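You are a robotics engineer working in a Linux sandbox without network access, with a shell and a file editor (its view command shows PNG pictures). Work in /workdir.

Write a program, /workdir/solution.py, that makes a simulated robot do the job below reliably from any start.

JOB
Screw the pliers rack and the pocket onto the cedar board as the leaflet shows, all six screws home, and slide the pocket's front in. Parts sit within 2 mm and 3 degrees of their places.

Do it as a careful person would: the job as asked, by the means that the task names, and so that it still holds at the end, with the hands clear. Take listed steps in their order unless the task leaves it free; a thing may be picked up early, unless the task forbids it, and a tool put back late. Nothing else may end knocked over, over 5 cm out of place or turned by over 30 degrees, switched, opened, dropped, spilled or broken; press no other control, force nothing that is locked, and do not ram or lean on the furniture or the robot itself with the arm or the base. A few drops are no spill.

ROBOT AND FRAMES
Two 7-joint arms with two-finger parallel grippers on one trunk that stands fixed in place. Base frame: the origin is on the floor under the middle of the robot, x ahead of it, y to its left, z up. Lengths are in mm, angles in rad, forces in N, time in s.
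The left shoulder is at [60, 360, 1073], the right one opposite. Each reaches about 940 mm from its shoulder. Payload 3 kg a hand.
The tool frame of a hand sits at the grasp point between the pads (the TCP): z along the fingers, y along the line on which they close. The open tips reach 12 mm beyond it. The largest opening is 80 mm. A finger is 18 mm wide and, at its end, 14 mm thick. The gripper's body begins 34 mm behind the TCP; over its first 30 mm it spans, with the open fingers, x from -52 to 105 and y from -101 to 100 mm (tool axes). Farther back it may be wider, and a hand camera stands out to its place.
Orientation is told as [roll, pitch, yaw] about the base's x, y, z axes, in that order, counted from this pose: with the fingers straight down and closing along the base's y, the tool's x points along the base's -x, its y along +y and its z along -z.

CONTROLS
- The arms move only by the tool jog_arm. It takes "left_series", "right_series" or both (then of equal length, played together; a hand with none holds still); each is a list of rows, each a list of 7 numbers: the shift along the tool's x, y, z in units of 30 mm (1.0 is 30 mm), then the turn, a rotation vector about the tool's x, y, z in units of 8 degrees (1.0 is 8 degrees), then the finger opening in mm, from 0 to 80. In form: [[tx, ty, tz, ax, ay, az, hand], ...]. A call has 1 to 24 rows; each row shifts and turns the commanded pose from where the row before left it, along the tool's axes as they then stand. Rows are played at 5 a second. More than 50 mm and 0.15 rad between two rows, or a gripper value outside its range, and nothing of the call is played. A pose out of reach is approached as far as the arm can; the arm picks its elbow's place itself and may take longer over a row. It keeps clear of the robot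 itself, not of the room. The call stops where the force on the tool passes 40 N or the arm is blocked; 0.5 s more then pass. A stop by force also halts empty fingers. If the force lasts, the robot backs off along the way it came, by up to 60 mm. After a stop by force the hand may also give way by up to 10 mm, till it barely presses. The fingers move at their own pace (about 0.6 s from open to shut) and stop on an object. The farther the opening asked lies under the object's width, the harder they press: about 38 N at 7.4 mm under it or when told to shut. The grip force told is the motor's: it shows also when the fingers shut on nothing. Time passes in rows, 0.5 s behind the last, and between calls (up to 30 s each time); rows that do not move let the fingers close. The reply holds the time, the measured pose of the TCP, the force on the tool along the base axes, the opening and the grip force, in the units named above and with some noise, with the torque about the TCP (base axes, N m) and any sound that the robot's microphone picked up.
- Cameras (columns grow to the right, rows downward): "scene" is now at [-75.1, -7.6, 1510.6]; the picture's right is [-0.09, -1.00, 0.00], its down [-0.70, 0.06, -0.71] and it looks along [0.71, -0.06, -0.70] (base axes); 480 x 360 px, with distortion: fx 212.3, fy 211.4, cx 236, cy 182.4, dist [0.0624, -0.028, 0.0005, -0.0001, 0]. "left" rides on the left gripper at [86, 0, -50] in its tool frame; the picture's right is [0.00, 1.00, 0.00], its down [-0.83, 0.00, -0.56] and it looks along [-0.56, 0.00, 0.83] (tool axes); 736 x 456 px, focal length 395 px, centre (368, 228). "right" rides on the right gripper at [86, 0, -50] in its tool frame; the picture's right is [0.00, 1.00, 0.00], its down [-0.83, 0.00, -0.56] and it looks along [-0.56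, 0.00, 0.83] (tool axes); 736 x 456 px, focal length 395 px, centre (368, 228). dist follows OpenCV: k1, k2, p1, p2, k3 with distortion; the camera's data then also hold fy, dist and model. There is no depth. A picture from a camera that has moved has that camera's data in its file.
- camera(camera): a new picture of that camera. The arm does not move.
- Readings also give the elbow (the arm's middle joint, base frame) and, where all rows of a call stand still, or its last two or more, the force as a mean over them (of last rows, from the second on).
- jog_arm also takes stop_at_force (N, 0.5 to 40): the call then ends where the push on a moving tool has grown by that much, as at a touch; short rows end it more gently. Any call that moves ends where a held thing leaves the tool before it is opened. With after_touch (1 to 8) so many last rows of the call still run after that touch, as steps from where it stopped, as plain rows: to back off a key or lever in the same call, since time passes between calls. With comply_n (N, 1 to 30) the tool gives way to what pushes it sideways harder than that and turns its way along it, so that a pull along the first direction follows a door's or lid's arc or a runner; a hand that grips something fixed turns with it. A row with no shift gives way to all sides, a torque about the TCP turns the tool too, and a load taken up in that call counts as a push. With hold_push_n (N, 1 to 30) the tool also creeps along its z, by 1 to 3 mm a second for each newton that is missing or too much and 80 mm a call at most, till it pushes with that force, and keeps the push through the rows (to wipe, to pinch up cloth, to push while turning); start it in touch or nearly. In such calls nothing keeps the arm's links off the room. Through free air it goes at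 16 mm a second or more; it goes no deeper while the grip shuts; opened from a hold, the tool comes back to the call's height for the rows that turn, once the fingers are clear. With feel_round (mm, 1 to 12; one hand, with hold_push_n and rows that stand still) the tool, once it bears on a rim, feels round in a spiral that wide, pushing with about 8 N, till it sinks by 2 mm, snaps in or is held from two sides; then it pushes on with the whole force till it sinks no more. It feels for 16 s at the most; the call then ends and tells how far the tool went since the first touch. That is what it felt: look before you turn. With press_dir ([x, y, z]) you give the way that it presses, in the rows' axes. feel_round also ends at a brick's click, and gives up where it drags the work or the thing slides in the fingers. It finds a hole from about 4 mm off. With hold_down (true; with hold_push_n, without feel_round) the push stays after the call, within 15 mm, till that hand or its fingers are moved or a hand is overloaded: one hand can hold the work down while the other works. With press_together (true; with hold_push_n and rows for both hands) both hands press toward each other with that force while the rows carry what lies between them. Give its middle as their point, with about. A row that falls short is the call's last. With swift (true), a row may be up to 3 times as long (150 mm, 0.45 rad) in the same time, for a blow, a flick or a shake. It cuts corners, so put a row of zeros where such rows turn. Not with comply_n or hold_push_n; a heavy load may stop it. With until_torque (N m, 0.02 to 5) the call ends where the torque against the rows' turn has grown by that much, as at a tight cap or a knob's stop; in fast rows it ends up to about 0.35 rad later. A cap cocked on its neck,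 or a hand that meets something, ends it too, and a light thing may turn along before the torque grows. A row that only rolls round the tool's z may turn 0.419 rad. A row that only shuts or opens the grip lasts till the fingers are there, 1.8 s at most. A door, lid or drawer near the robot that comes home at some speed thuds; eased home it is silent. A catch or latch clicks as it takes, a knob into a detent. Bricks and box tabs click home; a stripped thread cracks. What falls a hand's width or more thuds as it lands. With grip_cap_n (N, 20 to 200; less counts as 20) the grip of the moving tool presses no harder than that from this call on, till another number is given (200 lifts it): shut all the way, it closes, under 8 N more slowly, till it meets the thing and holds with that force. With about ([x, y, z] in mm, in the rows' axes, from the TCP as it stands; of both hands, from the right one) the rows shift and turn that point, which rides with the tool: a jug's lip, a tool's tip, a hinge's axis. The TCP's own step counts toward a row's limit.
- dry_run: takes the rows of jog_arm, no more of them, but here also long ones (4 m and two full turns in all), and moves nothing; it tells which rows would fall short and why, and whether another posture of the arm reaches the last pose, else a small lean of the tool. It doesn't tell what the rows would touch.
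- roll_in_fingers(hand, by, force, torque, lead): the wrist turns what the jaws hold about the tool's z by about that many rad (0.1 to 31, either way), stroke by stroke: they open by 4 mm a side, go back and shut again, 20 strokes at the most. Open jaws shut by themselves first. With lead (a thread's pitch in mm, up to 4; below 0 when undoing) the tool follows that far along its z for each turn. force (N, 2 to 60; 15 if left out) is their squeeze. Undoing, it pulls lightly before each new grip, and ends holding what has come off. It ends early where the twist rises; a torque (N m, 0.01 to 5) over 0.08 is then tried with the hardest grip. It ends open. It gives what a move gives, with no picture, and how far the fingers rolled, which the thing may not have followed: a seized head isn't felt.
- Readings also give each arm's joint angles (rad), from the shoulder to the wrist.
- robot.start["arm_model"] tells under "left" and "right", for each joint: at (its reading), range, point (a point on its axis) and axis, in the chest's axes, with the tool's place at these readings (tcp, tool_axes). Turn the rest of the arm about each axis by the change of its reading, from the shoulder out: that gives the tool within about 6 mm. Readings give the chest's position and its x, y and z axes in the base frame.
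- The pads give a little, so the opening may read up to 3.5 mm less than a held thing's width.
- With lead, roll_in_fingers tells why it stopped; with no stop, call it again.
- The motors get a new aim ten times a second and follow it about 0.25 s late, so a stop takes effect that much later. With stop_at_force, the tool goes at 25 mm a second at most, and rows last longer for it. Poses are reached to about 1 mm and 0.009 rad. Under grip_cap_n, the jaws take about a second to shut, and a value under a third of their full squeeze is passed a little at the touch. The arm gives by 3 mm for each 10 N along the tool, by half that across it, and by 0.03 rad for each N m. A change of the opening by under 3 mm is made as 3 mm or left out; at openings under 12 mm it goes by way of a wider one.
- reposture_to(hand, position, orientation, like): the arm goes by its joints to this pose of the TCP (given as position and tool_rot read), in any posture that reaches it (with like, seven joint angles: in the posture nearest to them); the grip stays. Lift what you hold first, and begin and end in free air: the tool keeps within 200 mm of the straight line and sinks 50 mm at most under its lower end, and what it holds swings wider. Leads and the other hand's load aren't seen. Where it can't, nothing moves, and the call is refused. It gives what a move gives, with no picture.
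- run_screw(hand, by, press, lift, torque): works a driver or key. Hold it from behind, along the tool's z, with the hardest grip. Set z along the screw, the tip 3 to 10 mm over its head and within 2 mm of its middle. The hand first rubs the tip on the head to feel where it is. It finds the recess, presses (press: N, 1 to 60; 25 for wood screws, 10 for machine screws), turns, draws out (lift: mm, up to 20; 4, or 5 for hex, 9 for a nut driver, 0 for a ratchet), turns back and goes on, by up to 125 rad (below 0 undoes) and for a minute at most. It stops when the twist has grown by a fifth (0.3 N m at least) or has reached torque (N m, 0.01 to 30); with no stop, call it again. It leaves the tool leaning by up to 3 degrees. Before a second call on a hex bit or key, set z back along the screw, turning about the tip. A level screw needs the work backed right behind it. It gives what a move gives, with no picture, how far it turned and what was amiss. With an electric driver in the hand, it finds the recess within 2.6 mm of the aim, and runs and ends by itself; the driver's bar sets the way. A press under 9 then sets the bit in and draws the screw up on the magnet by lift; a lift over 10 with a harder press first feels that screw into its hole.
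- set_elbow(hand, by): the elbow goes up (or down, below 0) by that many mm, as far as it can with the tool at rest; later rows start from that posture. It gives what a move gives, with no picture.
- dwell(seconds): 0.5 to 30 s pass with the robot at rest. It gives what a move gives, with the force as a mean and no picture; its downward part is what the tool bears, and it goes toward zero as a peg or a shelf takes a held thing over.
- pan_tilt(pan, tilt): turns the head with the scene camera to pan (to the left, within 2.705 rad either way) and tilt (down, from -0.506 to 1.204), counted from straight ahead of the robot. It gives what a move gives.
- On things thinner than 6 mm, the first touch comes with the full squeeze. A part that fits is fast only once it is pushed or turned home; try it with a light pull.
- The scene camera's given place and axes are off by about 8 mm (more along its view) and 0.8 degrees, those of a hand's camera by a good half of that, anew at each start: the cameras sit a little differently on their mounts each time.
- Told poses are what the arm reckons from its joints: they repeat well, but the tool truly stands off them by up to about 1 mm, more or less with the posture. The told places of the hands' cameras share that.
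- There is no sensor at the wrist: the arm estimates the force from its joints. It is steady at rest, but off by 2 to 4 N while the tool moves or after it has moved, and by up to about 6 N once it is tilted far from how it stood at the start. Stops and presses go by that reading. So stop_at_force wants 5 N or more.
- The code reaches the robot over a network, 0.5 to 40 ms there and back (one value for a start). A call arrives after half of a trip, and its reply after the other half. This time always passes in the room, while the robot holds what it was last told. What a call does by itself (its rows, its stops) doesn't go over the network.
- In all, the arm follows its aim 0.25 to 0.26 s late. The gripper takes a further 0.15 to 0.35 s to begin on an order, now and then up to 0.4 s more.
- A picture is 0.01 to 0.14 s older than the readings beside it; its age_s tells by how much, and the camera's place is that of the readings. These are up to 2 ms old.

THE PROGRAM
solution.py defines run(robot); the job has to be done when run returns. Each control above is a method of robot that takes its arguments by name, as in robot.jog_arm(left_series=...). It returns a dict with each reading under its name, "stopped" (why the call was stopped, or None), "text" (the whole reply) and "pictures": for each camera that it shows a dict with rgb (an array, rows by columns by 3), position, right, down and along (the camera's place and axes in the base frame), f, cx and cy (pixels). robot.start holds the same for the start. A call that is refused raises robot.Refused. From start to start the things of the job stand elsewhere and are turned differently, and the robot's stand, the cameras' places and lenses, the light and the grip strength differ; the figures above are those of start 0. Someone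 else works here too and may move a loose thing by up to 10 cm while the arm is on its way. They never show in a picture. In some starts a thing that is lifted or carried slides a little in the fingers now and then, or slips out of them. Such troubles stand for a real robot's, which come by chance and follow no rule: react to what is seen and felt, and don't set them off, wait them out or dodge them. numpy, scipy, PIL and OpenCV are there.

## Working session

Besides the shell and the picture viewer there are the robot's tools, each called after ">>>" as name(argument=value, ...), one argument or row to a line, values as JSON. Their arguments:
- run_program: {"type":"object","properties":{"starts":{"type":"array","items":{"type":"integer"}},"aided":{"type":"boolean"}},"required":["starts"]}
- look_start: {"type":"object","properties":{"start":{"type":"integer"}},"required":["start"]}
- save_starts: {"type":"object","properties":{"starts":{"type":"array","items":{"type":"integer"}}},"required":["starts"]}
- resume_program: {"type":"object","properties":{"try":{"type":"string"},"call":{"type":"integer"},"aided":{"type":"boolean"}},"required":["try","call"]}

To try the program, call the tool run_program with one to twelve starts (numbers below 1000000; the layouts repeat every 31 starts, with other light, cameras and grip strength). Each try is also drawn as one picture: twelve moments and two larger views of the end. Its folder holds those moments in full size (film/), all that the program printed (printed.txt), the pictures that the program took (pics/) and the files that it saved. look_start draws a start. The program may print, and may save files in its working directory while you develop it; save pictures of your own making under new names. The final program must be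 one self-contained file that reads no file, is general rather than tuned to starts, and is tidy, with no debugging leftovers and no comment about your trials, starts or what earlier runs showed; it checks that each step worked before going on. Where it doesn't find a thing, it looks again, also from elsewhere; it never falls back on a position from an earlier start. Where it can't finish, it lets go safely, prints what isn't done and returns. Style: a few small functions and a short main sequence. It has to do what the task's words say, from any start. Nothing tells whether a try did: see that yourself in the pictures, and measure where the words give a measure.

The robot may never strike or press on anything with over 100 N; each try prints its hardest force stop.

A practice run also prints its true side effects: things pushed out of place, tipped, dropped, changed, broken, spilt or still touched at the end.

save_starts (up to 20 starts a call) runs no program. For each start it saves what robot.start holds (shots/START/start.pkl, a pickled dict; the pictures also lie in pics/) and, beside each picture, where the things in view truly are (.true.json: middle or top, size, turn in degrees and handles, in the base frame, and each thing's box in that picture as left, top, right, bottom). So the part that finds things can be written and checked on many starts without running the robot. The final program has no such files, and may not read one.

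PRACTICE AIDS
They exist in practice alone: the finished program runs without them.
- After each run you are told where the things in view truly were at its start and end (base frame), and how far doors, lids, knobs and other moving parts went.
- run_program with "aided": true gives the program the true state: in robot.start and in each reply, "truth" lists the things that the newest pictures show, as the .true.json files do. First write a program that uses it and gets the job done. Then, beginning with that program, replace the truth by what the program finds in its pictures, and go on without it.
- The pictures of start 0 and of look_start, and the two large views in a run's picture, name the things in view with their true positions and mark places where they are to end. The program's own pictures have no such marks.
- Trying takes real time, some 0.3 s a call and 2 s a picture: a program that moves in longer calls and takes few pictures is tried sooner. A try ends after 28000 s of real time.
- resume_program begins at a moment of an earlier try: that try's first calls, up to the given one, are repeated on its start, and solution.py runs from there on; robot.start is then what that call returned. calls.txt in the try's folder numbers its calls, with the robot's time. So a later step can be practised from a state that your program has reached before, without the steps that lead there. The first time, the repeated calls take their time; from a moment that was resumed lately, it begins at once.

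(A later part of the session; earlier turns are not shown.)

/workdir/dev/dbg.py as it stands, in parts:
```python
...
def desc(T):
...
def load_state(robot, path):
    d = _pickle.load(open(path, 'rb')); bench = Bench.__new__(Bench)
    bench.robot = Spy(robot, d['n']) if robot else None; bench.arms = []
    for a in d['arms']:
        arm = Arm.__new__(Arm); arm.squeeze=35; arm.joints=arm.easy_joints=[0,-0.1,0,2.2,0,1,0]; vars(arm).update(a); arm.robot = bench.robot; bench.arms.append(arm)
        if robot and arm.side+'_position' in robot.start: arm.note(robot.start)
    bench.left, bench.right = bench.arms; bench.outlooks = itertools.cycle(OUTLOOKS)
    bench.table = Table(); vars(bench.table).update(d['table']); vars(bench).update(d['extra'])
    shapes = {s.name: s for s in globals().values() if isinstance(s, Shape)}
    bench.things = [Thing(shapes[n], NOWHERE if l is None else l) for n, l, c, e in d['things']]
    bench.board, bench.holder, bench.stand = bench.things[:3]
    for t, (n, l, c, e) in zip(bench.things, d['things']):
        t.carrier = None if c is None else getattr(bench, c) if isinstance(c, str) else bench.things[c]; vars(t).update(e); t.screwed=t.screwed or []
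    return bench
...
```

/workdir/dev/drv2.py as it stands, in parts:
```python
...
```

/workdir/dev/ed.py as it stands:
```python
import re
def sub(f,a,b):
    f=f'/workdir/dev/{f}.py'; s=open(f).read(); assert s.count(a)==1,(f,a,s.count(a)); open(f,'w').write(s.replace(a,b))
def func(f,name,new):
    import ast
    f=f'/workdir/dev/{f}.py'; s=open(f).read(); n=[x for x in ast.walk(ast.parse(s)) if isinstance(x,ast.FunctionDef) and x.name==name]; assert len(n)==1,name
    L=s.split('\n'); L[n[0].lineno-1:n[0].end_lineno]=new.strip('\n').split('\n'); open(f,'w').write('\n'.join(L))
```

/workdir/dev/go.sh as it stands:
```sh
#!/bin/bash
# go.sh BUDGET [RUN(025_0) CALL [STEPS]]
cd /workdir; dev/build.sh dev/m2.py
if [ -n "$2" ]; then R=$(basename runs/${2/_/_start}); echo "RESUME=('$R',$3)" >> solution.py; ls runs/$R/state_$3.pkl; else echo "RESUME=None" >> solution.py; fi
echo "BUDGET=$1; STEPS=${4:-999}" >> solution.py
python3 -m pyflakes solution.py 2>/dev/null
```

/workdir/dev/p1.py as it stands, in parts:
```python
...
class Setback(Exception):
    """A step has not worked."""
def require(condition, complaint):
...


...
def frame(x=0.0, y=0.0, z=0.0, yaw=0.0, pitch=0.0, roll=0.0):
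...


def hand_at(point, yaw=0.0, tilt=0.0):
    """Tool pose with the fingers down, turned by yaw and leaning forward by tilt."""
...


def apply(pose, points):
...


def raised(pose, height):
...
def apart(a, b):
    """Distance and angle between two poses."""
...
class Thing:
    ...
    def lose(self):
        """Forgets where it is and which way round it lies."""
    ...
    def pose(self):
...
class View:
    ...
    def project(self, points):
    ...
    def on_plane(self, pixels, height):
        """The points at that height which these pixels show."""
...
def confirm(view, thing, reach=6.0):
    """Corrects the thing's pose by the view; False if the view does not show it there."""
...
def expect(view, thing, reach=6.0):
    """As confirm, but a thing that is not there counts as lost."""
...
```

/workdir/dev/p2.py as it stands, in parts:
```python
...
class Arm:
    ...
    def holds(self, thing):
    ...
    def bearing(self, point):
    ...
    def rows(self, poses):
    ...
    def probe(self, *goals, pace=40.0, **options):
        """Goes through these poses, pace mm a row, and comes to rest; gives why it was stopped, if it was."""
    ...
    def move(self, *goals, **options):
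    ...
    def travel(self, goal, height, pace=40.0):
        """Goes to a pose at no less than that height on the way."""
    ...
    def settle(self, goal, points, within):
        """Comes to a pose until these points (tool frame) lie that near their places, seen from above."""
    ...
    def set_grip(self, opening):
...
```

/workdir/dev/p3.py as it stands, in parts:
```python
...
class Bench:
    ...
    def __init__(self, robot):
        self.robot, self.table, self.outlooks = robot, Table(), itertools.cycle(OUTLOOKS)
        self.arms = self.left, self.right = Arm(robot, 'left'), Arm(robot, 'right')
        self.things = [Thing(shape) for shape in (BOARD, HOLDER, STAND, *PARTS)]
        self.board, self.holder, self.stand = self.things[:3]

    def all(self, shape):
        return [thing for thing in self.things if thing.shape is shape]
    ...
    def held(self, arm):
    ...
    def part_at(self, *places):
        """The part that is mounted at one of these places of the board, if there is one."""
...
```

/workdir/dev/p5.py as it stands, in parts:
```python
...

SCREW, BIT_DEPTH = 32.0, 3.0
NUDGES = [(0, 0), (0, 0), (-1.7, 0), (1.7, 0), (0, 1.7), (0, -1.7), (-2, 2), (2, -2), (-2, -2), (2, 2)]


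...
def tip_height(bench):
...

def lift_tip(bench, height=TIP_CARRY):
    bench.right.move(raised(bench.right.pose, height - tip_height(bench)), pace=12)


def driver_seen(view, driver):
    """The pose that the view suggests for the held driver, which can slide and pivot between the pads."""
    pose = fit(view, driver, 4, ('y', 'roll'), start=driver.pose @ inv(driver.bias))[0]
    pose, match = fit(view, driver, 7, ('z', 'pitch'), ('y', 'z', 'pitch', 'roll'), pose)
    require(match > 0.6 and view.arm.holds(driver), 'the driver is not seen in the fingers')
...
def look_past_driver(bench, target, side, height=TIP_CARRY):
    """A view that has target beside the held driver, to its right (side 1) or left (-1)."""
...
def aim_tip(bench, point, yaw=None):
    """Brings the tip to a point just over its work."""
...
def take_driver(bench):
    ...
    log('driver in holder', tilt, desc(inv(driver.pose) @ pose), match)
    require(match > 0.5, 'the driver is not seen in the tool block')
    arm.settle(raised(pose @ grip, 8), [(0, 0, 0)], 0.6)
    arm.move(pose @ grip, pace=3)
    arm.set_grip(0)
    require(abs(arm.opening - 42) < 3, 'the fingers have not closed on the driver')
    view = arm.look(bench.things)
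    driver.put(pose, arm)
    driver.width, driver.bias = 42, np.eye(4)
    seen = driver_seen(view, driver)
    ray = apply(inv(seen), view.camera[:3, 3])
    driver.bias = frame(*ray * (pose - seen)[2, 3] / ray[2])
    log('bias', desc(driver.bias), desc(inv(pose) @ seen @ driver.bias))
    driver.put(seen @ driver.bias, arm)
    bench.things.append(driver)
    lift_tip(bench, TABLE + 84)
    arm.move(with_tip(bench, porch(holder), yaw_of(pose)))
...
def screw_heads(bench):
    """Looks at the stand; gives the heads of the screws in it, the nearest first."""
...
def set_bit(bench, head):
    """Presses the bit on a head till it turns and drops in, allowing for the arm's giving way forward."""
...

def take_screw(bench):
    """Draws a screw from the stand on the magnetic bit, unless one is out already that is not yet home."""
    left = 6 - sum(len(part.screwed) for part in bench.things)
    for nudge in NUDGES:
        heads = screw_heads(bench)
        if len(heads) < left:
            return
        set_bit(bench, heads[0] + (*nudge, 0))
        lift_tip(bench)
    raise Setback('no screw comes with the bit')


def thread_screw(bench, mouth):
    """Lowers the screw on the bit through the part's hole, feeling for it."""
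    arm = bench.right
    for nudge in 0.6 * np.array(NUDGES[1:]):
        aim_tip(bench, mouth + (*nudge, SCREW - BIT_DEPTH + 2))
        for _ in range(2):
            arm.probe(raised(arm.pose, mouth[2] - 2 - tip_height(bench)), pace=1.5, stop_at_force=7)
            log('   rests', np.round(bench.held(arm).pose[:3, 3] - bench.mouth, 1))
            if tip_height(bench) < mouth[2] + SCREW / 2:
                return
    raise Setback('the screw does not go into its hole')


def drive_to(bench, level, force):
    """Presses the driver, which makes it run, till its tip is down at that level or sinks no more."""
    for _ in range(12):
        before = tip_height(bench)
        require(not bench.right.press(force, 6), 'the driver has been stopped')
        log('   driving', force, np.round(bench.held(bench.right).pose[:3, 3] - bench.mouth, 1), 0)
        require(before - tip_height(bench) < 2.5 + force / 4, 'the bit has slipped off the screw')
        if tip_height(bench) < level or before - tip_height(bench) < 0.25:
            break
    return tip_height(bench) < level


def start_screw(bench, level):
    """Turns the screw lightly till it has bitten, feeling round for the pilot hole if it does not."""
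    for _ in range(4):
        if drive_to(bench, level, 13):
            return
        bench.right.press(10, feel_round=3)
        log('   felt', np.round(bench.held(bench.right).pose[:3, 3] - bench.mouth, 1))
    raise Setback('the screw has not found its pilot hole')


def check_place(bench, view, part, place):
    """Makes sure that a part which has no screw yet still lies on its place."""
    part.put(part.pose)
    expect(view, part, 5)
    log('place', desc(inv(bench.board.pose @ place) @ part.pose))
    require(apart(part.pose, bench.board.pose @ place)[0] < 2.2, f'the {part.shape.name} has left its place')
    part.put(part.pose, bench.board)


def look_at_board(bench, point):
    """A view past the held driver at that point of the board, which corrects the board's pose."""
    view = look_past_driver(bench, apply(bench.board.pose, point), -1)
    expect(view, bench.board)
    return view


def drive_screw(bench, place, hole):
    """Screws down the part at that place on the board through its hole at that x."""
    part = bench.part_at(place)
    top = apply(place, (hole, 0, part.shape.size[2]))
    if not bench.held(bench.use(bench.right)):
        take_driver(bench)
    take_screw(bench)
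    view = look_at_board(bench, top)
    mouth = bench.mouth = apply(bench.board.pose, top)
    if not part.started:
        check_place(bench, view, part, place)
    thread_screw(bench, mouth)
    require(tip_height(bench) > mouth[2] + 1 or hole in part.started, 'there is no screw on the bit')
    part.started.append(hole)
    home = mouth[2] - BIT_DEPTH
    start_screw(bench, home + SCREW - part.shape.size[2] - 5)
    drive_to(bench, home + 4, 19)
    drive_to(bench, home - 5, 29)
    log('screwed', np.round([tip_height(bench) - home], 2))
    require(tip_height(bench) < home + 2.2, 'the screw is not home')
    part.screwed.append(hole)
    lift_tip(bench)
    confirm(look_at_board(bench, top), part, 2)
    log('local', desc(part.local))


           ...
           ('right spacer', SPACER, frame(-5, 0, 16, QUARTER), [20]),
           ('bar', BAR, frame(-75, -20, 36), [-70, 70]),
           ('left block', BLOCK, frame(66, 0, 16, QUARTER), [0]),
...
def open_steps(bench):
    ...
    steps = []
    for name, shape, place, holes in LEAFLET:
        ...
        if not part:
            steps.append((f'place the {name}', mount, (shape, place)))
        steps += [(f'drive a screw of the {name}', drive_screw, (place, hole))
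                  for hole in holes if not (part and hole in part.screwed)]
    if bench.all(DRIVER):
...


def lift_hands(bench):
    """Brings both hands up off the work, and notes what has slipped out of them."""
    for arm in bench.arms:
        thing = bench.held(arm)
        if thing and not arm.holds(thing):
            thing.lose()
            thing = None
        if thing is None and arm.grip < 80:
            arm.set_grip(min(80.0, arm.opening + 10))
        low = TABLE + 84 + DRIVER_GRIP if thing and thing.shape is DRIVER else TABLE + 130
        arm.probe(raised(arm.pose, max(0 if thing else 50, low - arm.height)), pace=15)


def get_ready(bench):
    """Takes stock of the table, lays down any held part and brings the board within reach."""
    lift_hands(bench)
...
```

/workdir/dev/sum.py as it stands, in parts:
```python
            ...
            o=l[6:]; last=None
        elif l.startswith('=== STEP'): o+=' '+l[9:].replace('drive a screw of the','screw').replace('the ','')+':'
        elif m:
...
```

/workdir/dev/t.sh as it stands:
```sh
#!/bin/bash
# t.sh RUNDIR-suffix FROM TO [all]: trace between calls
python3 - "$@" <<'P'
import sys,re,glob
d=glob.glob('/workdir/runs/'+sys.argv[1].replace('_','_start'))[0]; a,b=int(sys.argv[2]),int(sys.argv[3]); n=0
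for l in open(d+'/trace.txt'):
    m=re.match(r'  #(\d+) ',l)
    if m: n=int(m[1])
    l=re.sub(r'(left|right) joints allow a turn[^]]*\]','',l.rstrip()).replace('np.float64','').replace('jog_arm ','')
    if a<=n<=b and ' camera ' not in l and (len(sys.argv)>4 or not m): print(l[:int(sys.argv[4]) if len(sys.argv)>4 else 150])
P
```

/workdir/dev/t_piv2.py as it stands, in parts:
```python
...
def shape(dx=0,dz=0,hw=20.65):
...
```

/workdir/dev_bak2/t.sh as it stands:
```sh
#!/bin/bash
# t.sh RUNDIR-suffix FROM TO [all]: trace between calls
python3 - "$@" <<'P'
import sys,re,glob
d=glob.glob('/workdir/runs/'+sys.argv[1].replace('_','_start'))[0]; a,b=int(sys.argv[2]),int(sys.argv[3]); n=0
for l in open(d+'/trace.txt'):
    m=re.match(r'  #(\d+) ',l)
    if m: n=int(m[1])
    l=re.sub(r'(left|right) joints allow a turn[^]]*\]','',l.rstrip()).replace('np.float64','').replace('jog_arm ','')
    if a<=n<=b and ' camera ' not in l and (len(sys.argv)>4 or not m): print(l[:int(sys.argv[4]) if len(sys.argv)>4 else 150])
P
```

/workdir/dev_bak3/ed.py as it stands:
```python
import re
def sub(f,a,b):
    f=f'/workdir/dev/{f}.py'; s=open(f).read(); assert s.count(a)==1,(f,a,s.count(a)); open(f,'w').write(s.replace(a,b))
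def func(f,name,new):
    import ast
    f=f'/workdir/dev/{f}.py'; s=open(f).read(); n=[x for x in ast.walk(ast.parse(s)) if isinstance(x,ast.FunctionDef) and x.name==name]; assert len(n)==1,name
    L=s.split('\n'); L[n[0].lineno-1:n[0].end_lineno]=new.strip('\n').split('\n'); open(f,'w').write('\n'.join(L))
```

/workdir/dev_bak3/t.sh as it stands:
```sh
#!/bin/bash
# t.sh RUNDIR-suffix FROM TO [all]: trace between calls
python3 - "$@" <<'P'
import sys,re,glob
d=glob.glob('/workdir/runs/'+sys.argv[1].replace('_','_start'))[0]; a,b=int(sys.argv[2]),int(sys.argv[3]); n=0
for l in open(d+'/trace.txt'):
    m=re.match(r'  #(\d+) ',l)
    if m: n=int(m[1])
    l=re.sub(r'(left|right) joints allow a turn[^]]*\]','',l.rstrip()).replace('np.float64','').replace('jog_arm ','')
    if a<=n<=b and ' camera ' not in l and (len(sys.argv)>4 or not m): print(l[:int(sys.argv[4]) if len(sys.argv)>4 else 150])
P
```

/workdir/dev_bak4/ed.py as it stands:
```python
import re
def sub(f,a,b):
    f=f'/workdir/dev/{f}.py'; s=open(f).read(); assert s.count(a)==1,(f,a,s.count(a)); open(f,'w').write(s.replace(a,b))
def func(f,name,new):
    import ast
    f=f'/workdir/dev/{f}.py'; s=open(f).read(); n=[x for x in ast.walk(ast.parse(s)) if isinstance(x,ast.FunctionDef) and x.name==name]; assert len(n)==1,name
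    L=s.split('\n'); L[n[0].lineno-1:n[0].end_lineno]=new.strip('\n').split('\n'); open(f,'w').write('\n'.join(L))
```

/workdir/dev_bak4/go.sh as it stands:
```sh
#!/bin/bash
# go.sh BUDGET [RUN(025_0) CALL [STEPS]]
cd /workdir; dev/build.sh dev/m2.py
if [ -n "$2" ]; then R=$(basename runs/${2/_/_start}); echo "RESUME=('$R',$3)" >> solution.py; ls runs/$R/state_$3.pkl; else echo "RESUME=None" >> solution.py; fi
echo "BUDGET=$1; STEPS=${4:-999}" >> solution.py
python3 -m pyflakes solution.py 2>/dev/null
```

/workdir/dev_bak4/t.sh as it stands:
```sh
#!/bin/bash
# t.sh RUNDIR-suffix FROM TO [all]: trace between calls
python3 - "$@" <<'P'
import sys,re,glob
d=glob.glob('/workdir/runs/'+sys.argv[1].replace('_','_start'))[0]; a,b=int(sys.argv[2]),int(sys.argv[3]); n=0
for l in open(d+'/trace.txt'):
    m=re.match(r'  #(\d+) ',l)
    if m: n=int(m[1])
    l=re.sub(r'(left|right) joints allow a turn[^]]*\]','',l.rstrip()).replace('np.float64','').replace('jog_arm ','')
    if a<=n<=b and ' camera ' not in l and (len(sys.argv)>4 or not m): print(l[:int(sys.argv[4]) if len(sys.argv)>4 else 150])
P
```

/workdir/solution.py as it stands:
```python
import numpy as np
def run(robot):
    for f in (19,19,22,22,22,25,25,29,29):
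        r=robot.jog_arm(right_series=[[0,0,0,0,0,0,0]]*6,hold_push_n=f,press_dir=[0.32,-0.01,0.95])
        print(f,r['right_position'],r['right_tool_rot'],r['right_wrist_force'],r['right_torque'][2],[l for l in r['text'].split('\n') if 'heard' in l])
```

View /workdir/runs/038_start131/film.png

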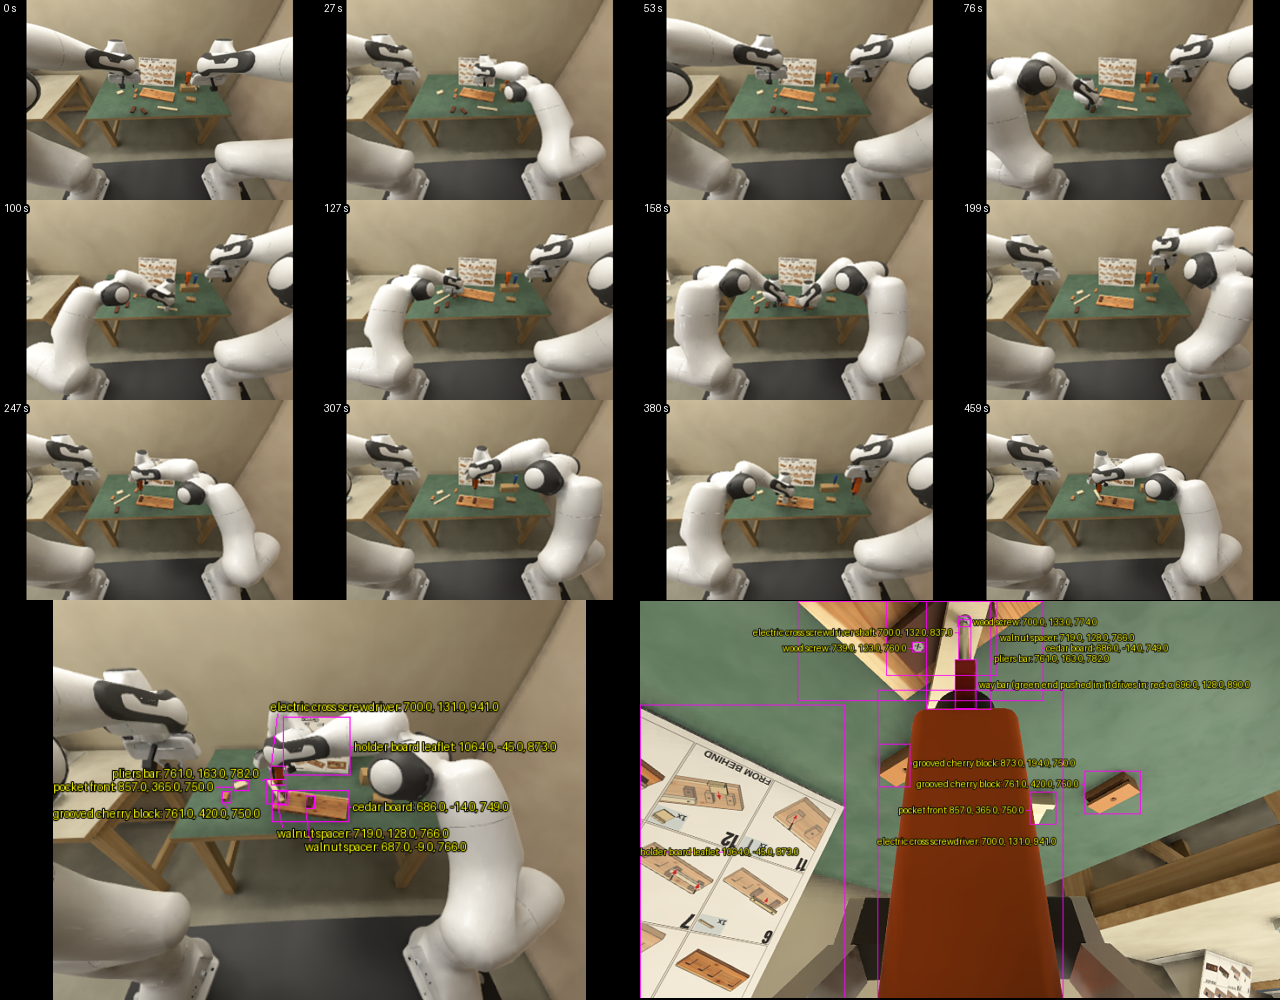

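```bash
cd /workdir/dev; mkdir -p ../dev_bak5; cp *.py ../dev_bak5/; python3 - <<'E'
from ed import *
sub('p5','''SCREW, BIT_DEPTH = 32.0, 3.0
NUDGES = [(0, 0), (0, 0), (-1.7, 0), (1.7, 0), (0, 1.7), (0, -1.7), (-2, 2), (2, -2), (-2, -2), (2, 2)]
''','''SCREW, BIT_DEPTH, POINT = 32.0, 3.0, 2.7
GIVE = np.array([0.19, 0.0, 0.3])  # how the tip gives way under a push: mm per N, in the driver's frame
NUDGES = [np.array([radius * np.cos(2.4 * k), radius * np.sin(2.4 * k), 0])
          for k, radius in enumerate([0, 0, *np.linspace(1.0, 2.6, 12)])]
''')
func('p5','lift_tip','''
def lift_tip(bench, height=TIP_CARRY):
    arm, driver = bench.right, bench.held(bench.right)
    if driver.load:
        arm.move(driver.pose @ frame(*GIVE * driver.load) @ inv(driver.local), pace=3)
        driver.load = 0
    arm.move(raised(arm.pose, height - tip_height(bench)), pace=12)
''')
sub('p5',"driver.width, driver.bias = 42, np.eye(4)","driver.width, driver.bias, driver.load = 42, np.eye(4), 0")
func('p5','take_screw','''
def take_screw(bench):
    """Draws a screw from the stand on the magnetic bit, unless one is out already that has not yet bitten."""
    left = 6 - sum(len(set(part.started)) for part in bench.things)
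    for nudge in NUDGES:
        heads = screw_heads(bench)
        if len(heads) < left:
            return
        set_bit(bench, heads[0] + 1.3 * nudge)
        lift_tip(bench)
    raise Setback('no screw comes with the bit')
''')
func('p5','thread_screw','''
def lower_tip(bench, mouth, height):
    """Lowers the tip from that height over a hole till it bears on something."""
    arm = bench.right
    aim_tip(bench, mouth + height * UP)
    for _ in range(2):
        arm.probe(raised(arm.pose, mouth[2] - 2 - tip_height(bench)), pace=1.5, stop_at_force=7)
        log('   rests', np.round(bench.held(arm).pose[:3, 3] - bench.mouth, 1))
        if tip_height(bench) < mouth[2] + 20:
            return
''')
func('p5','drive_to','''
def drive_to(bench, level, force):
    """Presses the driver, which makes it run, and keeps it upright till its tip is at that level or sinks no more."""
    arm, driver = bench.right, bench.held(bench.right)
    start = driver.pose
    for count in range(12):
        before, astray = tip_height(bench), apply(inv(start), driver.pose[:3, 3])
        shift = start[:3, :2] @ (GIVE * (driver.load - force) - 0.6 * astray)[:2]
        driver.load = force
        require(not arm.press(force, 6, shift), 'the driver has been stopped')
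        log('   driving', force, np.round(bench.held(bench.right).pose[:3, 3] - bench.mouth, 1), 0)
        require(before - tip_height(bench) < 2.5 + force / 4, 'the bit has slipped off the screw')
        if tip_height(bench) < level or count and before - tip_height(bench) < 0.25:
            break
    return tip_height(bench) < level
''')
func('p5','start_screw','''
def start_screw(bench, mouth, rest):
    """Pecks with the screw till the tip rests as low as it does over the pilot hole, and the screw bites there."""
    for count, nudge in enumerate(NUDGES):
        lower_tip(bench, mouth + nudge, SCREW - BIT_DEPTH + 2)
        require(tip_height(bench) > mouth[2] + 1, 'there is no screw on the bit')
        if tip_height(bench) < rest + 1.5 + 0.1 * count and drive_to(bench, rest - 2.5, 15):
            return
        lift_tip(bench)
    raise Setback('the screw has not found its pilot hole')
''')
func('p5','drive_screw','''
def drive_screw(bench, place, hole, tight):
    """Screws the part at that place on the board through its hole at that x, home or only half way."""
    part = bench.part_at(place)
    top = apply(place, (hole, 0, part.shape.size[2]))
    if not bench.held(bench.use(bench.right)):
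        take_driver(bench)
    if hole not in part.started:
        take_screw(bench)
    view = look_at_board(bench, top)
    mouth = bench.mouth = apply(bench.board.pose, top)
    home, depth = mouth[2] - BIT_DEPTH + bench.tip_error, SCREW - part.shape.size[2]
    if not part.started:
        check_place(bench, view, part, place)
    if hole in part.started:
        lower_tip(bench, mouth + NUDGES[part.started.count(hole) % len(NUDGES)], depth)
        drive_to(bench, tip_height(bench) - 2, 12)
    else:
        start_screw(bench, mouth, home + depth - POINT)
    part.started.append(hole)
    drive_to(bench, home + (4 if tight else 10), 19)
    if tight:
        drive_to(bench, home - 5, 29)
        log('screwed', np.round([tip_height(bench) - home, bench.tip_error], 2))
        require(-4.5 < tip_height(bench) - home < 1.8, 'the screw is not home')
        part.screwed.append(hole)
        bench.tip_error += (tip_height(bench) - home) / sum(len(thing.screwed) for thing in bench.things)
    lift_tip(bench)
    confirm(look_at_board(bench, top), part, 3)
    log('local', desc(part.local))
''')
sub('p5',"frame(-75, -20, 36), [-70, 70]),","frame(-75, -20, 36), [70, -70]),")
sub('p5','''        steps += [(f'drive a screw of the {name}', drive_screw, (place, hole))
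                  for hole in holes if not (part and hole in part.screwed)]''','''        steps += [(f'start a screw of the {name}', drive_screw, (place, hole, False))
                  for hole in holes[1:] if not (part and hole in part.started)]
        steps += [(f'drive a screw of the {name}', drive_screw, (place, hole, True))
                  for hole in holes if not (part and hole in part.screwed)]''')
func('p5','lift_hands','''
def lift_hands(bench):
    """Brings both hands up off the work, and notes what has slipped out of them."""
    for arm in bench.arms:
        thing = bench.held(arm)
        if thing and not arm.holds(thing):
            thing.lose()
            thing = None
        if thing is None and arm.grip < 80:
            arm.set_grip(min(80.0, arm.opening + 10))
        if thing and thing.shape is DRIVER:
            lift_tip(bench)
        else:
            arm.probe(raised(arm.pose, max(0 if thing else 50, TABLE + 130 - arm.height)), pace=15)
''')
func('p2','press','''
    def press(self, force, rows=3, shift=(0, 0, 0), **options):
        """Pushes straight down with that force, the hand shifting that much at the start."""
        poses = [frame(*np.multiply(shift, min(1, row / 2))) @ self.pose for row in range(1, rows + 1)]
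        return self.jog(self.rows(poses), hold_push_n=force, press_dir=(-self.pose[2, :3]).tolist(), **options)
''')
sub('p3',"        self.board, self.holder, self.stand = self.things[:3]\n","        self.board, self.holder, self.stand = self.things[:3]\n        self.tip_error = 1.0\n")
sub('dbg',"t.screwed=t.screwed or []","t.screwed=t.screwed or []; t.load=getattr(t,'load',0)")
sub('dbg',"vars(bench).update(d['extra'])","bench.tip_error=globals().get('TIPERR',1.0); vars(bench).update(d['extra'])")
E
sed -i "s/o+=' '+l\[9:\].replace('drive a screw of the','screw')/o+=' '+l[9:].replace('drive a screw of the','screw').replace('start a screw of the','start')/" sum.py
cd /workdir; dev/go.sh 2 037_131 256 3; echo "TIPERR=-1.0" >> solution.py
```

```text
runs/037_start131/state_256.pkl
```

>>> resume_program(
  try="037_start131",
  call=256,
)

```text
start 131: the program ran to its end; ended at 581 s after 120 calls; force stops 0; side effects: hb tools power is still touched; picture: runs/039_start131/film.png
truly, at the start (base frame, mm): cedar board middle [800.0, -36.0, 749.0], turned -107.0 degrees; walnut spacer middle [576.0, 98.0, 750.0], turned -143.0 degrees; walnut spacer middle [598.0, 196.0, 750.0], turned 167.0 degrees; pliers bar middle [598.0, -123.0, 747.0], turned -103.0 degrees; grooved cherry block middle [780.0, 196.0, 750.0], turned 173.0 degrees; grooved cherry block middle [873.0, 194.0, 750.0], turned -13.0 degrees; pocket front middle [857.0, 365.0, 750.0], turned 123.0 degrees; wood screw middle [702.0, -342.0, 761.0], turned -105.0 degrees; wood screw middle [694.0, -371.0, 761.0], turned -105.0 degrees; wood screw middle [687.0, -400.0, 761.0], turned -105.0 degrees; wood screw middle [731.0, -350.0, 761.0], turned -105.0 degrees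; wood screw middle [723.0, -379.0, 761.0], turned -105.0 degrees; wood screw middle [716.0, -408.0, 761.0], turned -105.0 degrees; screw stand middle [708.0, -375.0, 754.0], turned -105.0 degrees; electric cross screwdriver middle [868.0, -350.0, 899.0], turned -90.0 degrees
truly, at the end (base frame, mm): cedar board middle [687.0, -13.0, 749.0], turned -102.0 degrees; walnut spacer middle [718.0, 129.0, 766.0], turned 168.0 degrees; walnut spacer middle [688.0, -8.0, 766.0], turned 167.0 degrees; pliers bar middle [676.0, 67.0, 783.0], turned -108.0 degrees; grooved cherry block middle [761.0, 420.0, 750.0], turned -179.0 degrees; grooved cherry block middle [873.0, 194.0, 750.0], turned -13.0 degrees; pocket front middle [857.0, 365.0, 750.0], turned 123.0 degrees; wood screw middle [737.0, 125.0, 760.0], turned -159.0 degrees; wood screw middle [708.0, -12.0, 760.0], turned 154.0 degrees; wood screw middle [669.0, -4.0, 773.0], turned -66.0 degrees; wood screw middle [698.0, 133.0, 781.0], turned -60.0 degrees; electric cross screwdriver middle [662.0, -162.0, 995.0], turned -60.0 degrees; way bar (green end pushed in: it drives in; red: o middle [658.0, -164.0, 945.0], slid to 5.0 (shut -5.0, open 5.0); electric cross screwdriver shaft middle [664.0, -161.0, 891.0], turned to -9282.7 degrees (shut 0.0, open 360.0); screw stand middle [700.0, -375.0, 754.0], turned -103.0 degrees; cross screwdriver middle [869.0, -434.0, 841.0], turned -90.0 degrees
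truly, parts that move: way bar (green end pushed in: it drives in; red: o slides from -5 (shut) to 5 (open) mm: 5 at the start, 5 to 5 on the way, 5 at the end; electric cross screwdriver shaft turns from 0 (shut) to 360 (open) degrees: 0 at the start, -9282.7 to 0 on the way, -9282.7 at the end
CRASH se attempt(bench, 'get ready', get_ready)
            ~~~~~~~^^^^^^^^^^^^^^^^^^^^^^^^^^^^^^
  File "solution.py", line 1471, in attempt
    step(bench, *arguments)
    ~~~~^^^^^^^^^^^^^^^^^^^
  File "solution.py", line 976, in mount
    part, grip, turn = fetch(bench, shape, board.pose @ place)
                       ~~~~~^^^^^^^^^^^^^^^^^^^^^^^^^^^^^^^^^^
  File "solution.py", line 943, in fetch
    part = min(parts, key=lambda part: round(abs(wrap(yaw_of(part.pose) - yaw_of(goal))) / np.pi) * 1000
               + norm(part.middle - goal[:3, 3]))
ValueError: min() iterable argument is empty
```

```bash
cd /workdir; python3 dev/drv2.py 039_131; grep -E '^(confirm|local|place|screwed|===)' runs/039_start131/trace.txt | grep -v stand
```

```text
## 039_start131
 r:(-.7,-.3,26.6|0,-0,-2) r:(-.8,-.8,12.7|-1,-2,-1) 15:(-1.1,-1.2,11.2|-2,-1,10) 15:(-.9,-1.3,9.4|-2,-1,11) 15:(-.9,-1.4,8.4|-2,-0,10) 19:(-1.,-1.1,6.3|-1,-1,15) 19:(-.7,-1.2,4.7|-1,-1,15)
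 r:(-.1,.7,13.7|-1,-0,1) r:(-.5,.6,13.8|-1,0,0) r:(.4,-.7,13.7|-0,0,-1) r:(.1,.6,13.8|-1,1,-1) r:(-.9,-.1,13.8|0,-0,-0) r:(1.8,-.3,13.8|-1,-0,-0) r:(-.5,1.4,14.|-1,0,-1) r:(.,-.3,14.|-2,-0,-1) r:(1.6,.6,14.1|-1,0,-2) r:(-1.4,.1,11.5|1,1,-0) 15:(-1.7,.2,1.|2,1,9) 15:(-1.5,.2,8.6|-0,0,10) 19:(-1.9,.1,6.1|-1,0,14) 19:(-1.5,-.2,4.|-0,0,14) 19:(-1.6,.1,2.7|-1,-0,15) 19:(-1.4,.,1.5|-1,-0,15) 19:(-1.4,.2,.8|-1,-0,15) 19:(-1.5,.2,.3|-1,-0,16) 19:(-1.7,.1,-.1|-1,-0,16) 29:(-1.7,.1,-3.2|-1,0,23) 29:(-1.4,-.1,-5.|-2,0,25) 29:(-1.3,-.1,-5.1|-2,1,25)
=== STEP start a screw of the bar
confirm board [687.8, -11.9, 739.4, -102.0] [1.36 0.01 0.85 0.76]
confirm pliers bar [684.2, 65.9, 775.4, -102.1] [0.45 0.   0.99 0.96]
place [-0.3, 0.3, 0.0, -0.1, 0.0, 0.0]
confirm board [686.8, -13.0, 741.6, -102.09] [2.58 0.   0.76 0.79]
confirm pliers bar [678.6, 66.3, 777.6, -106.12] [4.95 0.07 0.98 0.88]
local [-75.8, -24.6, 36.0, -4.03, 0.0, 0.0]
=== STEP drive a screw of the bar
confirm board [687.3, -13.2, 741.4, -102.09] [0.54 0.   0.98 0.8 ]
screwed [-1.12 -1.  ]
confirm board [687.1, -13.0, 741.2, -102.04] [0.32 0.   0.76 0.8 ]
confirm pliers bar [675.6, 67.0, 777.2, -108.53] [3.34 0.04 0.99 0.88]
local [-75.8, -28.0, 36.0, -6.48, 0.0, 0.0]
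=== STEP place the bar
```

```bash
cd /workdir/dev; python3 - <<'E'
from ed import *
func('p5','look_at_board','''
def look_at_board(bench, point):
    """A view past the held driver at that point of the board, which corrects the board's pose, and where it shows the point."""
    view = look_past_driver(bench, apply(bench.board.pose, point), -1)
    expect(view, bench.board)
    return view, view.on_plane(view.project(apply(bench.board.pose, point)), TABLE + point[2])


def hold_down(bench, point):
    """Presses on that point with the left fingertips, the hand leaning away from the driver."""
    arm = bench.left
    arm.grip = 0.0
    touch = hand_at(point + 14 * UP, arm.bearing(point) - 0.8, 0.5)
    arm.travel(raised(touch, 12), CARRY)
    arm.settle(raised(touch, 4), [(0, 0, 0)], 1.5)
    arm.move(touch, pace=1.5, stop_at_force=7)
    arm.press(14, 5, hold_down=True)
    log('held', (arm.pose - touch)[:3, 3].round(1))
''')
func('p5','drive_screw','''
def drive_screw(bench, place, hole, tight):
    """Screws the part at that place on the board through its hole at that x, home or, holding it, half way."""
    part = bench.part_at(place)
    top = apply(place, (hole, 0, part.shape.size[2]))
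    if not bench.held(bench.use(bench.right)):
        take_driver(bench)
    if hole not in part.started:
        take_screw(bench)
    view, mouth = look_at_board(bench, top)
    bench.mouth = mouth
    mouth = mouth + (np.mean(bench.aim_errors, axis=0) if bench.aim_errors else UP)
    home, depth = mouth[2] - BIT_DEPTH, SCREW - part.shape.size[2]
    check_place(bench, view, part, place)
    if not tight:
        hold_down(bench, apply(bench.board.pose @ place, (-hole, 0, part.shape.size[2])))
    if hole in part.started:
        lower_tip(bench, mouth + NUDGES[part.started.count(hole) % len(NUDGES)], depth)
        drive_to(bench, tip_height(bench) - 2, 12)
    else:
        start_screw(bench, mouth, home + depth - POINT)
    part.started.append(hole)
    drive_to(bench, home + (4 if tight else 10), 19)
    if tight:
        drive_to(bench, home - 5, 29)
        log('screwed', np.round([tip_height(bench) - home], 2))
        require(-4.5 < tip_height(bench) - home < 1.8, 'the screw is not home')
        part.screwed.append(hole)
    tip = bench.held(bench.right).pose[:3, 3]
    lift_tip(bench)
    view, mouth = look_at_board(bench, top)
    log('aim error', (tip + BIT_DEPTH * UP - mouth).round(1), 'moved', (mouth - bench.mouth).round(1))
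    if tight:
        bench.aim_errors.append(tip + BIT_DEPTH * UP - mouth)
    confirm(view, part, 3)
    log('local', desc(part.local))
''')
sub('p5',"frame(-75, -20, 36), [70, -70]),","frame(-75, -20, 36), [-70, 70]),")
sub('p3',"self.tip_error = 1.0","self.aim_errors = []")
sub('dbg',"bench.tip_error=globals().get('TIPERR',1.0);","bench.aim_errors=globals().get('TIPERR',[]);")
func('p5','check_place','''
def check_place(bench, view, part, place):
    """Makes sure that a part which is not yet screwed tight still lies on its place."""
    if not part.screwed:
        part.put(part.pose)
        expect(view, part, 5)
        log('place', desc(inv(bench.board.pose @ place) @ part.pose))
        require(apart(part.pose, bench.board.pose @ place)[0] < 2.2, f'the {part.shape.name} has left its place')
        part.put(part.pose, bench.board)
''')
E
cd /workdir; dev/go.sh 1 037_131 256 3; echo "TIPERR=[np.array([0,0,-0.5])]" >> solution.py
```

```text
runs/037_start131/state_256.pkl
```

>>> resume_program(
  try="037_start131",
  call=256,
)

```text
start 131: the program ran to its end; ended at 473 s after 54 calls; force stops 0; side effects: hb tools power is still touched; picture: runs/040_start131/film.png
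truly, at the start (base frame, mm): cedar board middle [800.0, -36.0, 749.0], turned -107.0 degrees; walnut spacer middle [576.0, 98.0, 750.0], turned -143.0 degrees; walnut spacer middle [598.0, 196.0, 750.0], turned 167.0 degrees; pliers bar middle [598.0, -123.0, 747.0], turned -103.0 degrees; grooved cherry block middle [780.0, 196.0, 750.0], turned 173.0 degrees; grooved cherry block middle [873.0, 194.0, 750.0], turned -13.0 degrees; pocket front middle [857.0, 365.0, 750.0], turned 123.0 degrees; wood screw middle [702.0, -342.0, 761.0], turned -105.0 degrees; wood screw middle [694.0, -371.0, 761.0], turned -105.0 degrees; wood screw middle [687.0, -400.0, 761.0], turned -105.0 degrees; wood screw middle [731.0, -350.0, 761.0], turned -105.0 degrees; wood screw middle [723.0, -379.0, 761.0], turned -105.0 degrees; wood screw middle [716.0, -408.0, 761.0], turned -105.0 degrees; screw stand middle [708.0, -375.0, 754.0], turned -105.0 degrees; electric cross screwdriver middle [868.0, -350.0, 899.0], turned -90.0 degrees
truly, at the end (base frame, mm): cedar board middle [688.0, -13.0, 749.0], turned -102.0 degrees; walnut spacer middle [718.0, 128.0, 766.0], turned 168.0 degrees; walnut spacer middle [689.0, -9.0, 766.0], turned 167.0 degrees; pliers bar middle [698.0, 60.0, 783.0], turned -93.0 degrees; grooved cherry block middle [761.0, 420.0, 750.0], turned -179.0 degrees; grooved cherry block middle [873.0, 194.0, 750.0], turned -13.0 degrees; pocket front middle [857.0, 365.0, 750.0], turned 123.0 degrees; wood screw middle [737.0, 124.0, 760.0], turned -159.0 degrees; wood screw middle [713.0, -24.0, 828.0], turned -127.0 degrees; electric cross screwdriver middle [713.0, -25.0, 995.0], turned -52.0 degrees; way bar (green end pushed in: it drives in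; red: o middle [709.0, -28.0, 944.0], slid to 5.0 (shut -5.0, open 5.0); electric cross screwdriver shaft middle [713.0, -24.0, 891.0], turned to -5385.1 degrees (shut 0.0, open 360.0); holder board leaflet middle [1064.0, -45.0, 873.0], turned -98.0 degrees
truly, parts that move: way bar (green end pushed in: it drives in; red: o slides from -5 (shut) to 5 (open) mm: 5 at the start, 5 to 5 on the way, 5 at the end; electric cross screwdriver shaft turns from 0 (shut) to 360 (open) degrees: -3841.1 at the start, -5385.1 to -3841.1 on the way, -5385.1 at the end
Trying to drive a screw of the bar: the pliers bar is not where it was seen.
Not done: place the bar
```

```bash
cd /workdir; python3 dev/drv2.py 040_131; dev/t.sh 040_131 266 330 175 | grep -v settle | cut -c1-175 | tail -62
```

```text
## 040_start131
 r:(-1.3,-.3,14.9|-0,-0,-2) r:(.8,.3,14.9|-0,1,-2) r:(-.7,-1.2,12.4|-1,-1,-0) 15:(-.4,-.8,1.9|-1,-0,10) 15:(-.6,-.4,8.8|-2,0,11) 19:(-.4,-.7,6.4|-2,0,14)
  #273 {'left': 5, 'hold_push_n': 14, 'press_dir': [0.48, -0.0, 0.88], 'hold_down': True} t=412.7 | [697.5, 131.5, 804.9] [0.005, -0.501, -1.145] F[-4.6, 0.8, 14.5] T[-0.05, 0
held [-0.3 -1.1 -0.4]
  #274 {'right': 7} t=414.6 | [667.9, -4.2, 1024.9] [0.002, -0.32, 0.533] F[-1.4, -1.5, -3.0] T[0.05, -0.2, 0.16] o42.0 g44.9 J[0.3, 0.4, 0.3, 1.8, -0.2, 0.7, 0.1] 
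  #275 {'right': 3} t=415.7 | [668.5, -4.6, 1018.2] [0.005, -0.318, 0.532] F[-0.6, -1.2, -1.8] T[0.1, -0.12, 0.16] o42.0 g45.2 J[0.3, 0.4, 0.3, 1.8, -0.2, 0.7, 0.1] 
  #276 {'right': 23, 'stop_at_force': 7} t=419.1 | [667.3, -4.9, 1002.7] [0.004, -0.318, 0.532] F[-0.1, -0.3, -2.1] T[0.06, -0.15, 0.01] o42.0 g45.3 J[0.3, 0.4, 0.3, 1.8, -0.2
   rests [-1.3 -0.3 14.9]
  #277 {'right': 5} t=420.6 | [668.3, -5.4, 1040.8] [0.005, -0.318, 0.532] F[-1.0, 0.5, -2.5] T[-0.03, -0.08, 0.02] o42.0 g44.8 J[0.3, 0.4, 0.3, 1.8, -0.1, 0.7, 0.1] 
  #278 {'right': 4} t=421.9 | [667.5, -3.7, 1024.1] [-0.009, -0.319, 0.545] F[-0.6, -0.4, -1.9] T[-0.03, -0.1, -0.01] o42.0 g45.0 J[0.3, 0.4, 0.3, 1.8, -0.2, 0.7, 0.1] 
  #279 {'right': 3} t=423.0 | [668.2, -4.7, 1017.9] [0.005, -0.318, 0.53] F[-0.4, 0.6, -1.4] T[-0.12, 0.02, 0.02] o42.0 g44.5 J[0.3, 0.4, 0.3, 1.8, -0.2, 0.7, 0.1] 
  #280 {'right': 5} t=424.6 | [668.6, -3.9, 1018.5] [0.005, -0.318, 0.53] F[-0.3, -0.1, -0.4] T[-0.07, 0.01, 0.08] o42.0 g45.0 J[0.3, 0.4, 0.3, 1.8, -0.2, 0.7, 0.1] 
  #281 {'right': 4} t=425.9 | [668.1, -5.1, 1017.9] [0.005, -0.318, 0.53] F[-0.9, 1.0, -0.7] T[-0.08, -0.07, -0.02] o42.0 g44.7 J[0.3, 0.4, 0.3, 1.8, -0.2, 0.7, 0.1] 
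  #282 {'right': 5} t=427.4 | [669.7, -4.5, 1018.1] [0.005, -0.318, 0.53] F[-1.0, 1.0, -1.6] T[-0.05, -0.08, 0.09] o42.0 g45.2 J[0.3, 0.4, 0.3, 1.8, -0.2, 0.7, 0.1] 
  #283 {'right': 5} t=428.9 | [668.1, -4.9, 1018.3] [0.005, -0.318, 0.53] F[-0.2, 0.7, -1.6] T[0.02, -0.14, 0.09] o42.0 g45.1 J[0.3, 0.4, 0.3, 1.8, -0.2, 0.7, 0.1] 
  #284 {'right': 5} t=430.4 | [668.4, -5.1, 1018.3] [0.005, -0.318, 0.539] F[-1.0, 0.0, -0.6] T[0.11, -0.2, 0.15] o42.0 g44.8 J[0.3, 0.4, 0.3, 1.8, -0.2, 0.7, 0.1] 
  #285 {'right': 24, 'stop_at_force': 7} t=433.9 | [669.2, -4.7, 1002.7] [0.005, -0.32, 0.539] F[-0.4, 0.9, -2.3] T[-0.02, -0.2, 0.09] o42.0 g44.8 J[0.3, 0.4, 0.3, 1.8, -0.2, 
   rests [ 0.8  0.3 14.9]
  #286 {'right': 5} t=435.4 | [669.3, -4.7, 1040.7] [0.005, -0.321, 0.539] F[0.1, -0.2, -2.5] T[-0.03, 0.02, -0.05] o42.0 g45.0 J[0.3, 0.4, 0.3, 1.8, -0.1, 0.7, 0.1] 
  #287 {'right': 4} t=436.7 | [667.8, -4.9, 1024.6] [0.005, -0.32, 0.531] F[-0.2, -0.2, -0.9] T[0.14, -0.08, 0.12] o42.0 g45.1 J[0.3, 0.4, 0.3, 1.8, -0.2, 0.7, 0.1] 
  #288 {'right': 3} t=437.8 | [668.3, -5.9, 1017.6] [-0.003, -0.318, 0.534] F[0.3, -0.7, -1.2] T[0.15, -0.01, 0.04] o42.0 g44.7 J[0.3, 0.4, 0.3, 1.8, -0.2, 0.7, 0.1] 
  #289 {'right': 5} t=439.3 | [668.0, -4.2, 1018.8] [-0.003, -0.318, 0.534] F[-0.5, -0.3, -2.0] T[0.04, -0.03, 0.05] o42.0 g44.6 J[0.3, 0.4, 0.3, 1.8, -0.2, 0.7, 0.1] 
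  #290 {'right': 24, 'stop_at_force': 7} t=443.0 | [667.6, -4.5, 1000.2] [-0.003, -0.316, 0.534] F[-0.8, -0.9, -0.1] T[0.03, -0.24, 0.0] o42.0 g44.8 J[0.3, 0.4, 0.3, 1.8, -0.2
   rests [-0.7 -1.2 12.4]
  #291 {'right': 6, 'hold_push_n': 15, 'press_dir': [0.31, 0.0, 0.95]} t=444.7 | [666.5, -5.6, 998.7] [0.0, -0.326, 0.536] F[-1.4, -0.1, 10.0] T[0.14, -0.06, 0.22] o42.0 g44.9
   driving 15 [-0.4 -0.8 10.9] 0
  #292 {'right': 6, 'hold_push_n': 15, 'press_dir': [0.32, -0.0, 0.95]} t=446.4 | [665.9, -5.4, 996.6] [0.0, -0.328, 0.538] F[-1.5, 0.2, 10.9] T[0.01, -0.09, 0.29] o42.0 g45.2
   driving 15 [-0.6 -0.4  8.8] 0
  #293 {'right': 6, 'hold_push_n': 19, 'press_dir': [0.32, 0.0, 0.95]} t=448.1 | [665.4, -5.7, 994.1] [-0.002, -0.331, 0.541] F[-1.6, 0.5, 13.7] T[0.08, 0.0, 0.26] o42.0 g45.3
   driving 19 [-0.4 -0.7  6.4] 0
  #294 {'right': 4} t=449.4 | [667.2, -4.7, 993.4] [0.0, -0.321, 0.539] F[-1.2, 0.5, 5.5] T[0.03, 0.17, 0.31] o42.0 g44.9 J[0.3, 0.4, 0.3, 1.8, -0.2, 0.6, 0.1] 
  #295 {'right': 5} t=450.9 | [667.4, -5.3, 1036.3] [-0.003, -0.321, 0.534] F[-1.0, -0.5, -2.2] T[0.11, -0.04, 0.16] o42.0 g44.9 J[0.3, 0.4, 0.3, 1.8, -0.2, 0.7, 0.1] 
  #296 {'left': 15} t=454.4 | [561.3, 451.5, 1072.3] [0.0, 0.007, -0.002] F[0.7, -0.8, -0.2] T[0.08, 0.2, -0.02] o0.0 g34.2 J[-0.2, -0.1, -0.0, 2.2, -0.0, 1.1, -0.2] 
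  #297 {'left': 2} t=455.4 | [559.6, 450.1, 1079.5] [0.0, -0.002, -0.002] F[-0.2, -2.7, -1.2] T[0.29, 0.09, 0.1] o0.0 g34.2 J[-0.2, -0.1, -0.0, 2.2, -0.0, 1.1, -0.2] 
  #298 {'right': 7} t=457.3 | [662.9, -161.7, 1040.8] [-0.003, -0.319, 0.534] F[-0.3, 0.2, -1.3] T[0.01, -0.11, 0.06] o42.0 g44.8 J[0.1, 0.2, 0.3, 2.1, 0.0, 0.6, -0.3] 
driver [-0.0, 0.1, -0.0, 0.0, 0.0, 0.04] tip in tool [60.99, 0.35, 188.16]
confirm board [687.1, -13.7, 741.5, -102.2] [0.42 0.   0.7  0.73]
aim error [-0.7 -0.6  9.4] moved [ 0.2 -0.1  0. ]
confirm pliers bar [680.6, 61.5, 777.5, -104.78] [4.25 0.04 0.48 0.32]
local [-75.0, -19.2, 36.0, -0.09, 0.0, 0.0]
STATE 299
=== STEP drive a screw of the bar
  #300 {'right': 8} t=459.5 | [597.3, -219.8, 1040.2] [-0.002, -0.316, -0.012] F[0.1, 1.7, -2.2] T[-0.13, 0.02, 0.16] o42.0 g45.1 J[0.1, -0.1, 0.2, 2.3, -0.1, 0.6, 0.4] 
driver [0.1, -0.0, -0.0, 0.0, -0.02, -0.03] tip in tool [60.92, 0.31, 188.22]
confirm screw stand [701.0, -374.7, 740.0, -103.16] [0.24 0.   0.99 0.74]
heads [[0.03, 0.95], [0.02, 0.79], [0.03, 0.93], [0.74, 0.04], [0.66, 0.07], [0.61, 0.07]]
  #302 {'right': 9} t=461.9 | [678.5, -400.5, 983.4] [0.005, -0.321, -0.066] F[-0.7, 1.2, -1.3] T[0.01, -0.03, 0.07] o42.0 g45.4 J[-0.1, 0.2, 0.0, 2.2, -0.0, 0.5, 0.0] 
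  #303 {'right': 3} t=462.9 | [677.5, -400.8, 978.0] [0.005, -0.319, -0.066] F[-0.4, 0.5, -1.2] T[-0.01, -0.02, 0.12] o42.0 g45.2 J[-0.1, 0.2, 0.0, 2.2, -0.0, 0.4, 0.0] 
  #304 {'right': 4} t=464.3 | [678.0, -400.8, 977.9] [0.0, -0.32, -0.058] F[-2.0, 0.7, -0.8] T[-0.11, -0.19, 0.01] o42.0 g44.7 J[-0.1, 0.2, 0.0, 2.2, -0.0, 0.4, 0.0] 
   aimed [ 0.2  0.1 -3.1]
  #305 {'right': 8} t=466.4 | [675.7, -400.5, 971.9] [0.0, -0.323, -0.058] F[-1.1, 1.5, 6.0] T[-0.04, -0.06, 0.14] o42.0 g44.8 J[-0.1, 0.2, 0.0, 2.2, -0.0, 0.4, -0.0] 
   pressed [ 1.9 -0.1  2.9]
  #306 {'right': 7} t=468.3 | [675.6, -401.3, 1039.1] [0.0, -0.319, -0.058] F[-0.9, 0.2, -2.1] T[-0.04, -0.04, 0.0] o42.0 g45.4 J[-0.1, 0.1, 0.0, 2.1, -0.0, 0.6, -0.0] 
  #307 {'right': 8} t=470.4 | [597.4, -219.6, 1040.7] [0.005, -0.321, -0.017] F[-1.0, -0.5, -2.5] T[0.09, -0.05, 0.14] o42.0 g45.5 J[0.1, -0.1, 0.2, 2.3, -0.1, 0.6, 0.4] 
driver [-0.1, -0.1, 0.1, -0.0, 0.04, -0.02] tip in tool [61.02, 0.22, 188.11]
confirm screw stand [699.5, -375.6, 740.0, -104.41] [1.73 0.02 0.99 0.77]
heads [[0.03, 0.97], [0.01, 0.82], [0.03, 0.96], [0.81, 0.06], [0.03, 0.95], [0.74, 0.08]]
  #309 {'right': 9} t=472.7 | [712.8, -25.0, 1039.7] [0.002, -0.314, 0.66] F[-0.3, 0.2, -2.0] T[0.09, -0.19, 0.16] o42.0 g44.9 J[0.2, 0.5, 0.3, 1.6, -0.1, 0.8, -0.1] 
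driver [-0.1, -0.1, 0.1, -0.0, 0.03, -0.02] tip in tool [61.1, 0.1, 188.02]
confirm board [687.0, -13.8, 741.5, -102.19] [0.21 0.   0.66 0.7 ]
confirm pliers bar [680.5, 61.3, 777.5, -100.62] [4.24 0.03 0.44 0.39]
PRINT Trying to drive a screw of the bar: the pliers bar is not where it was seen.
STATE 310
PRINT Not done: place the bar
```

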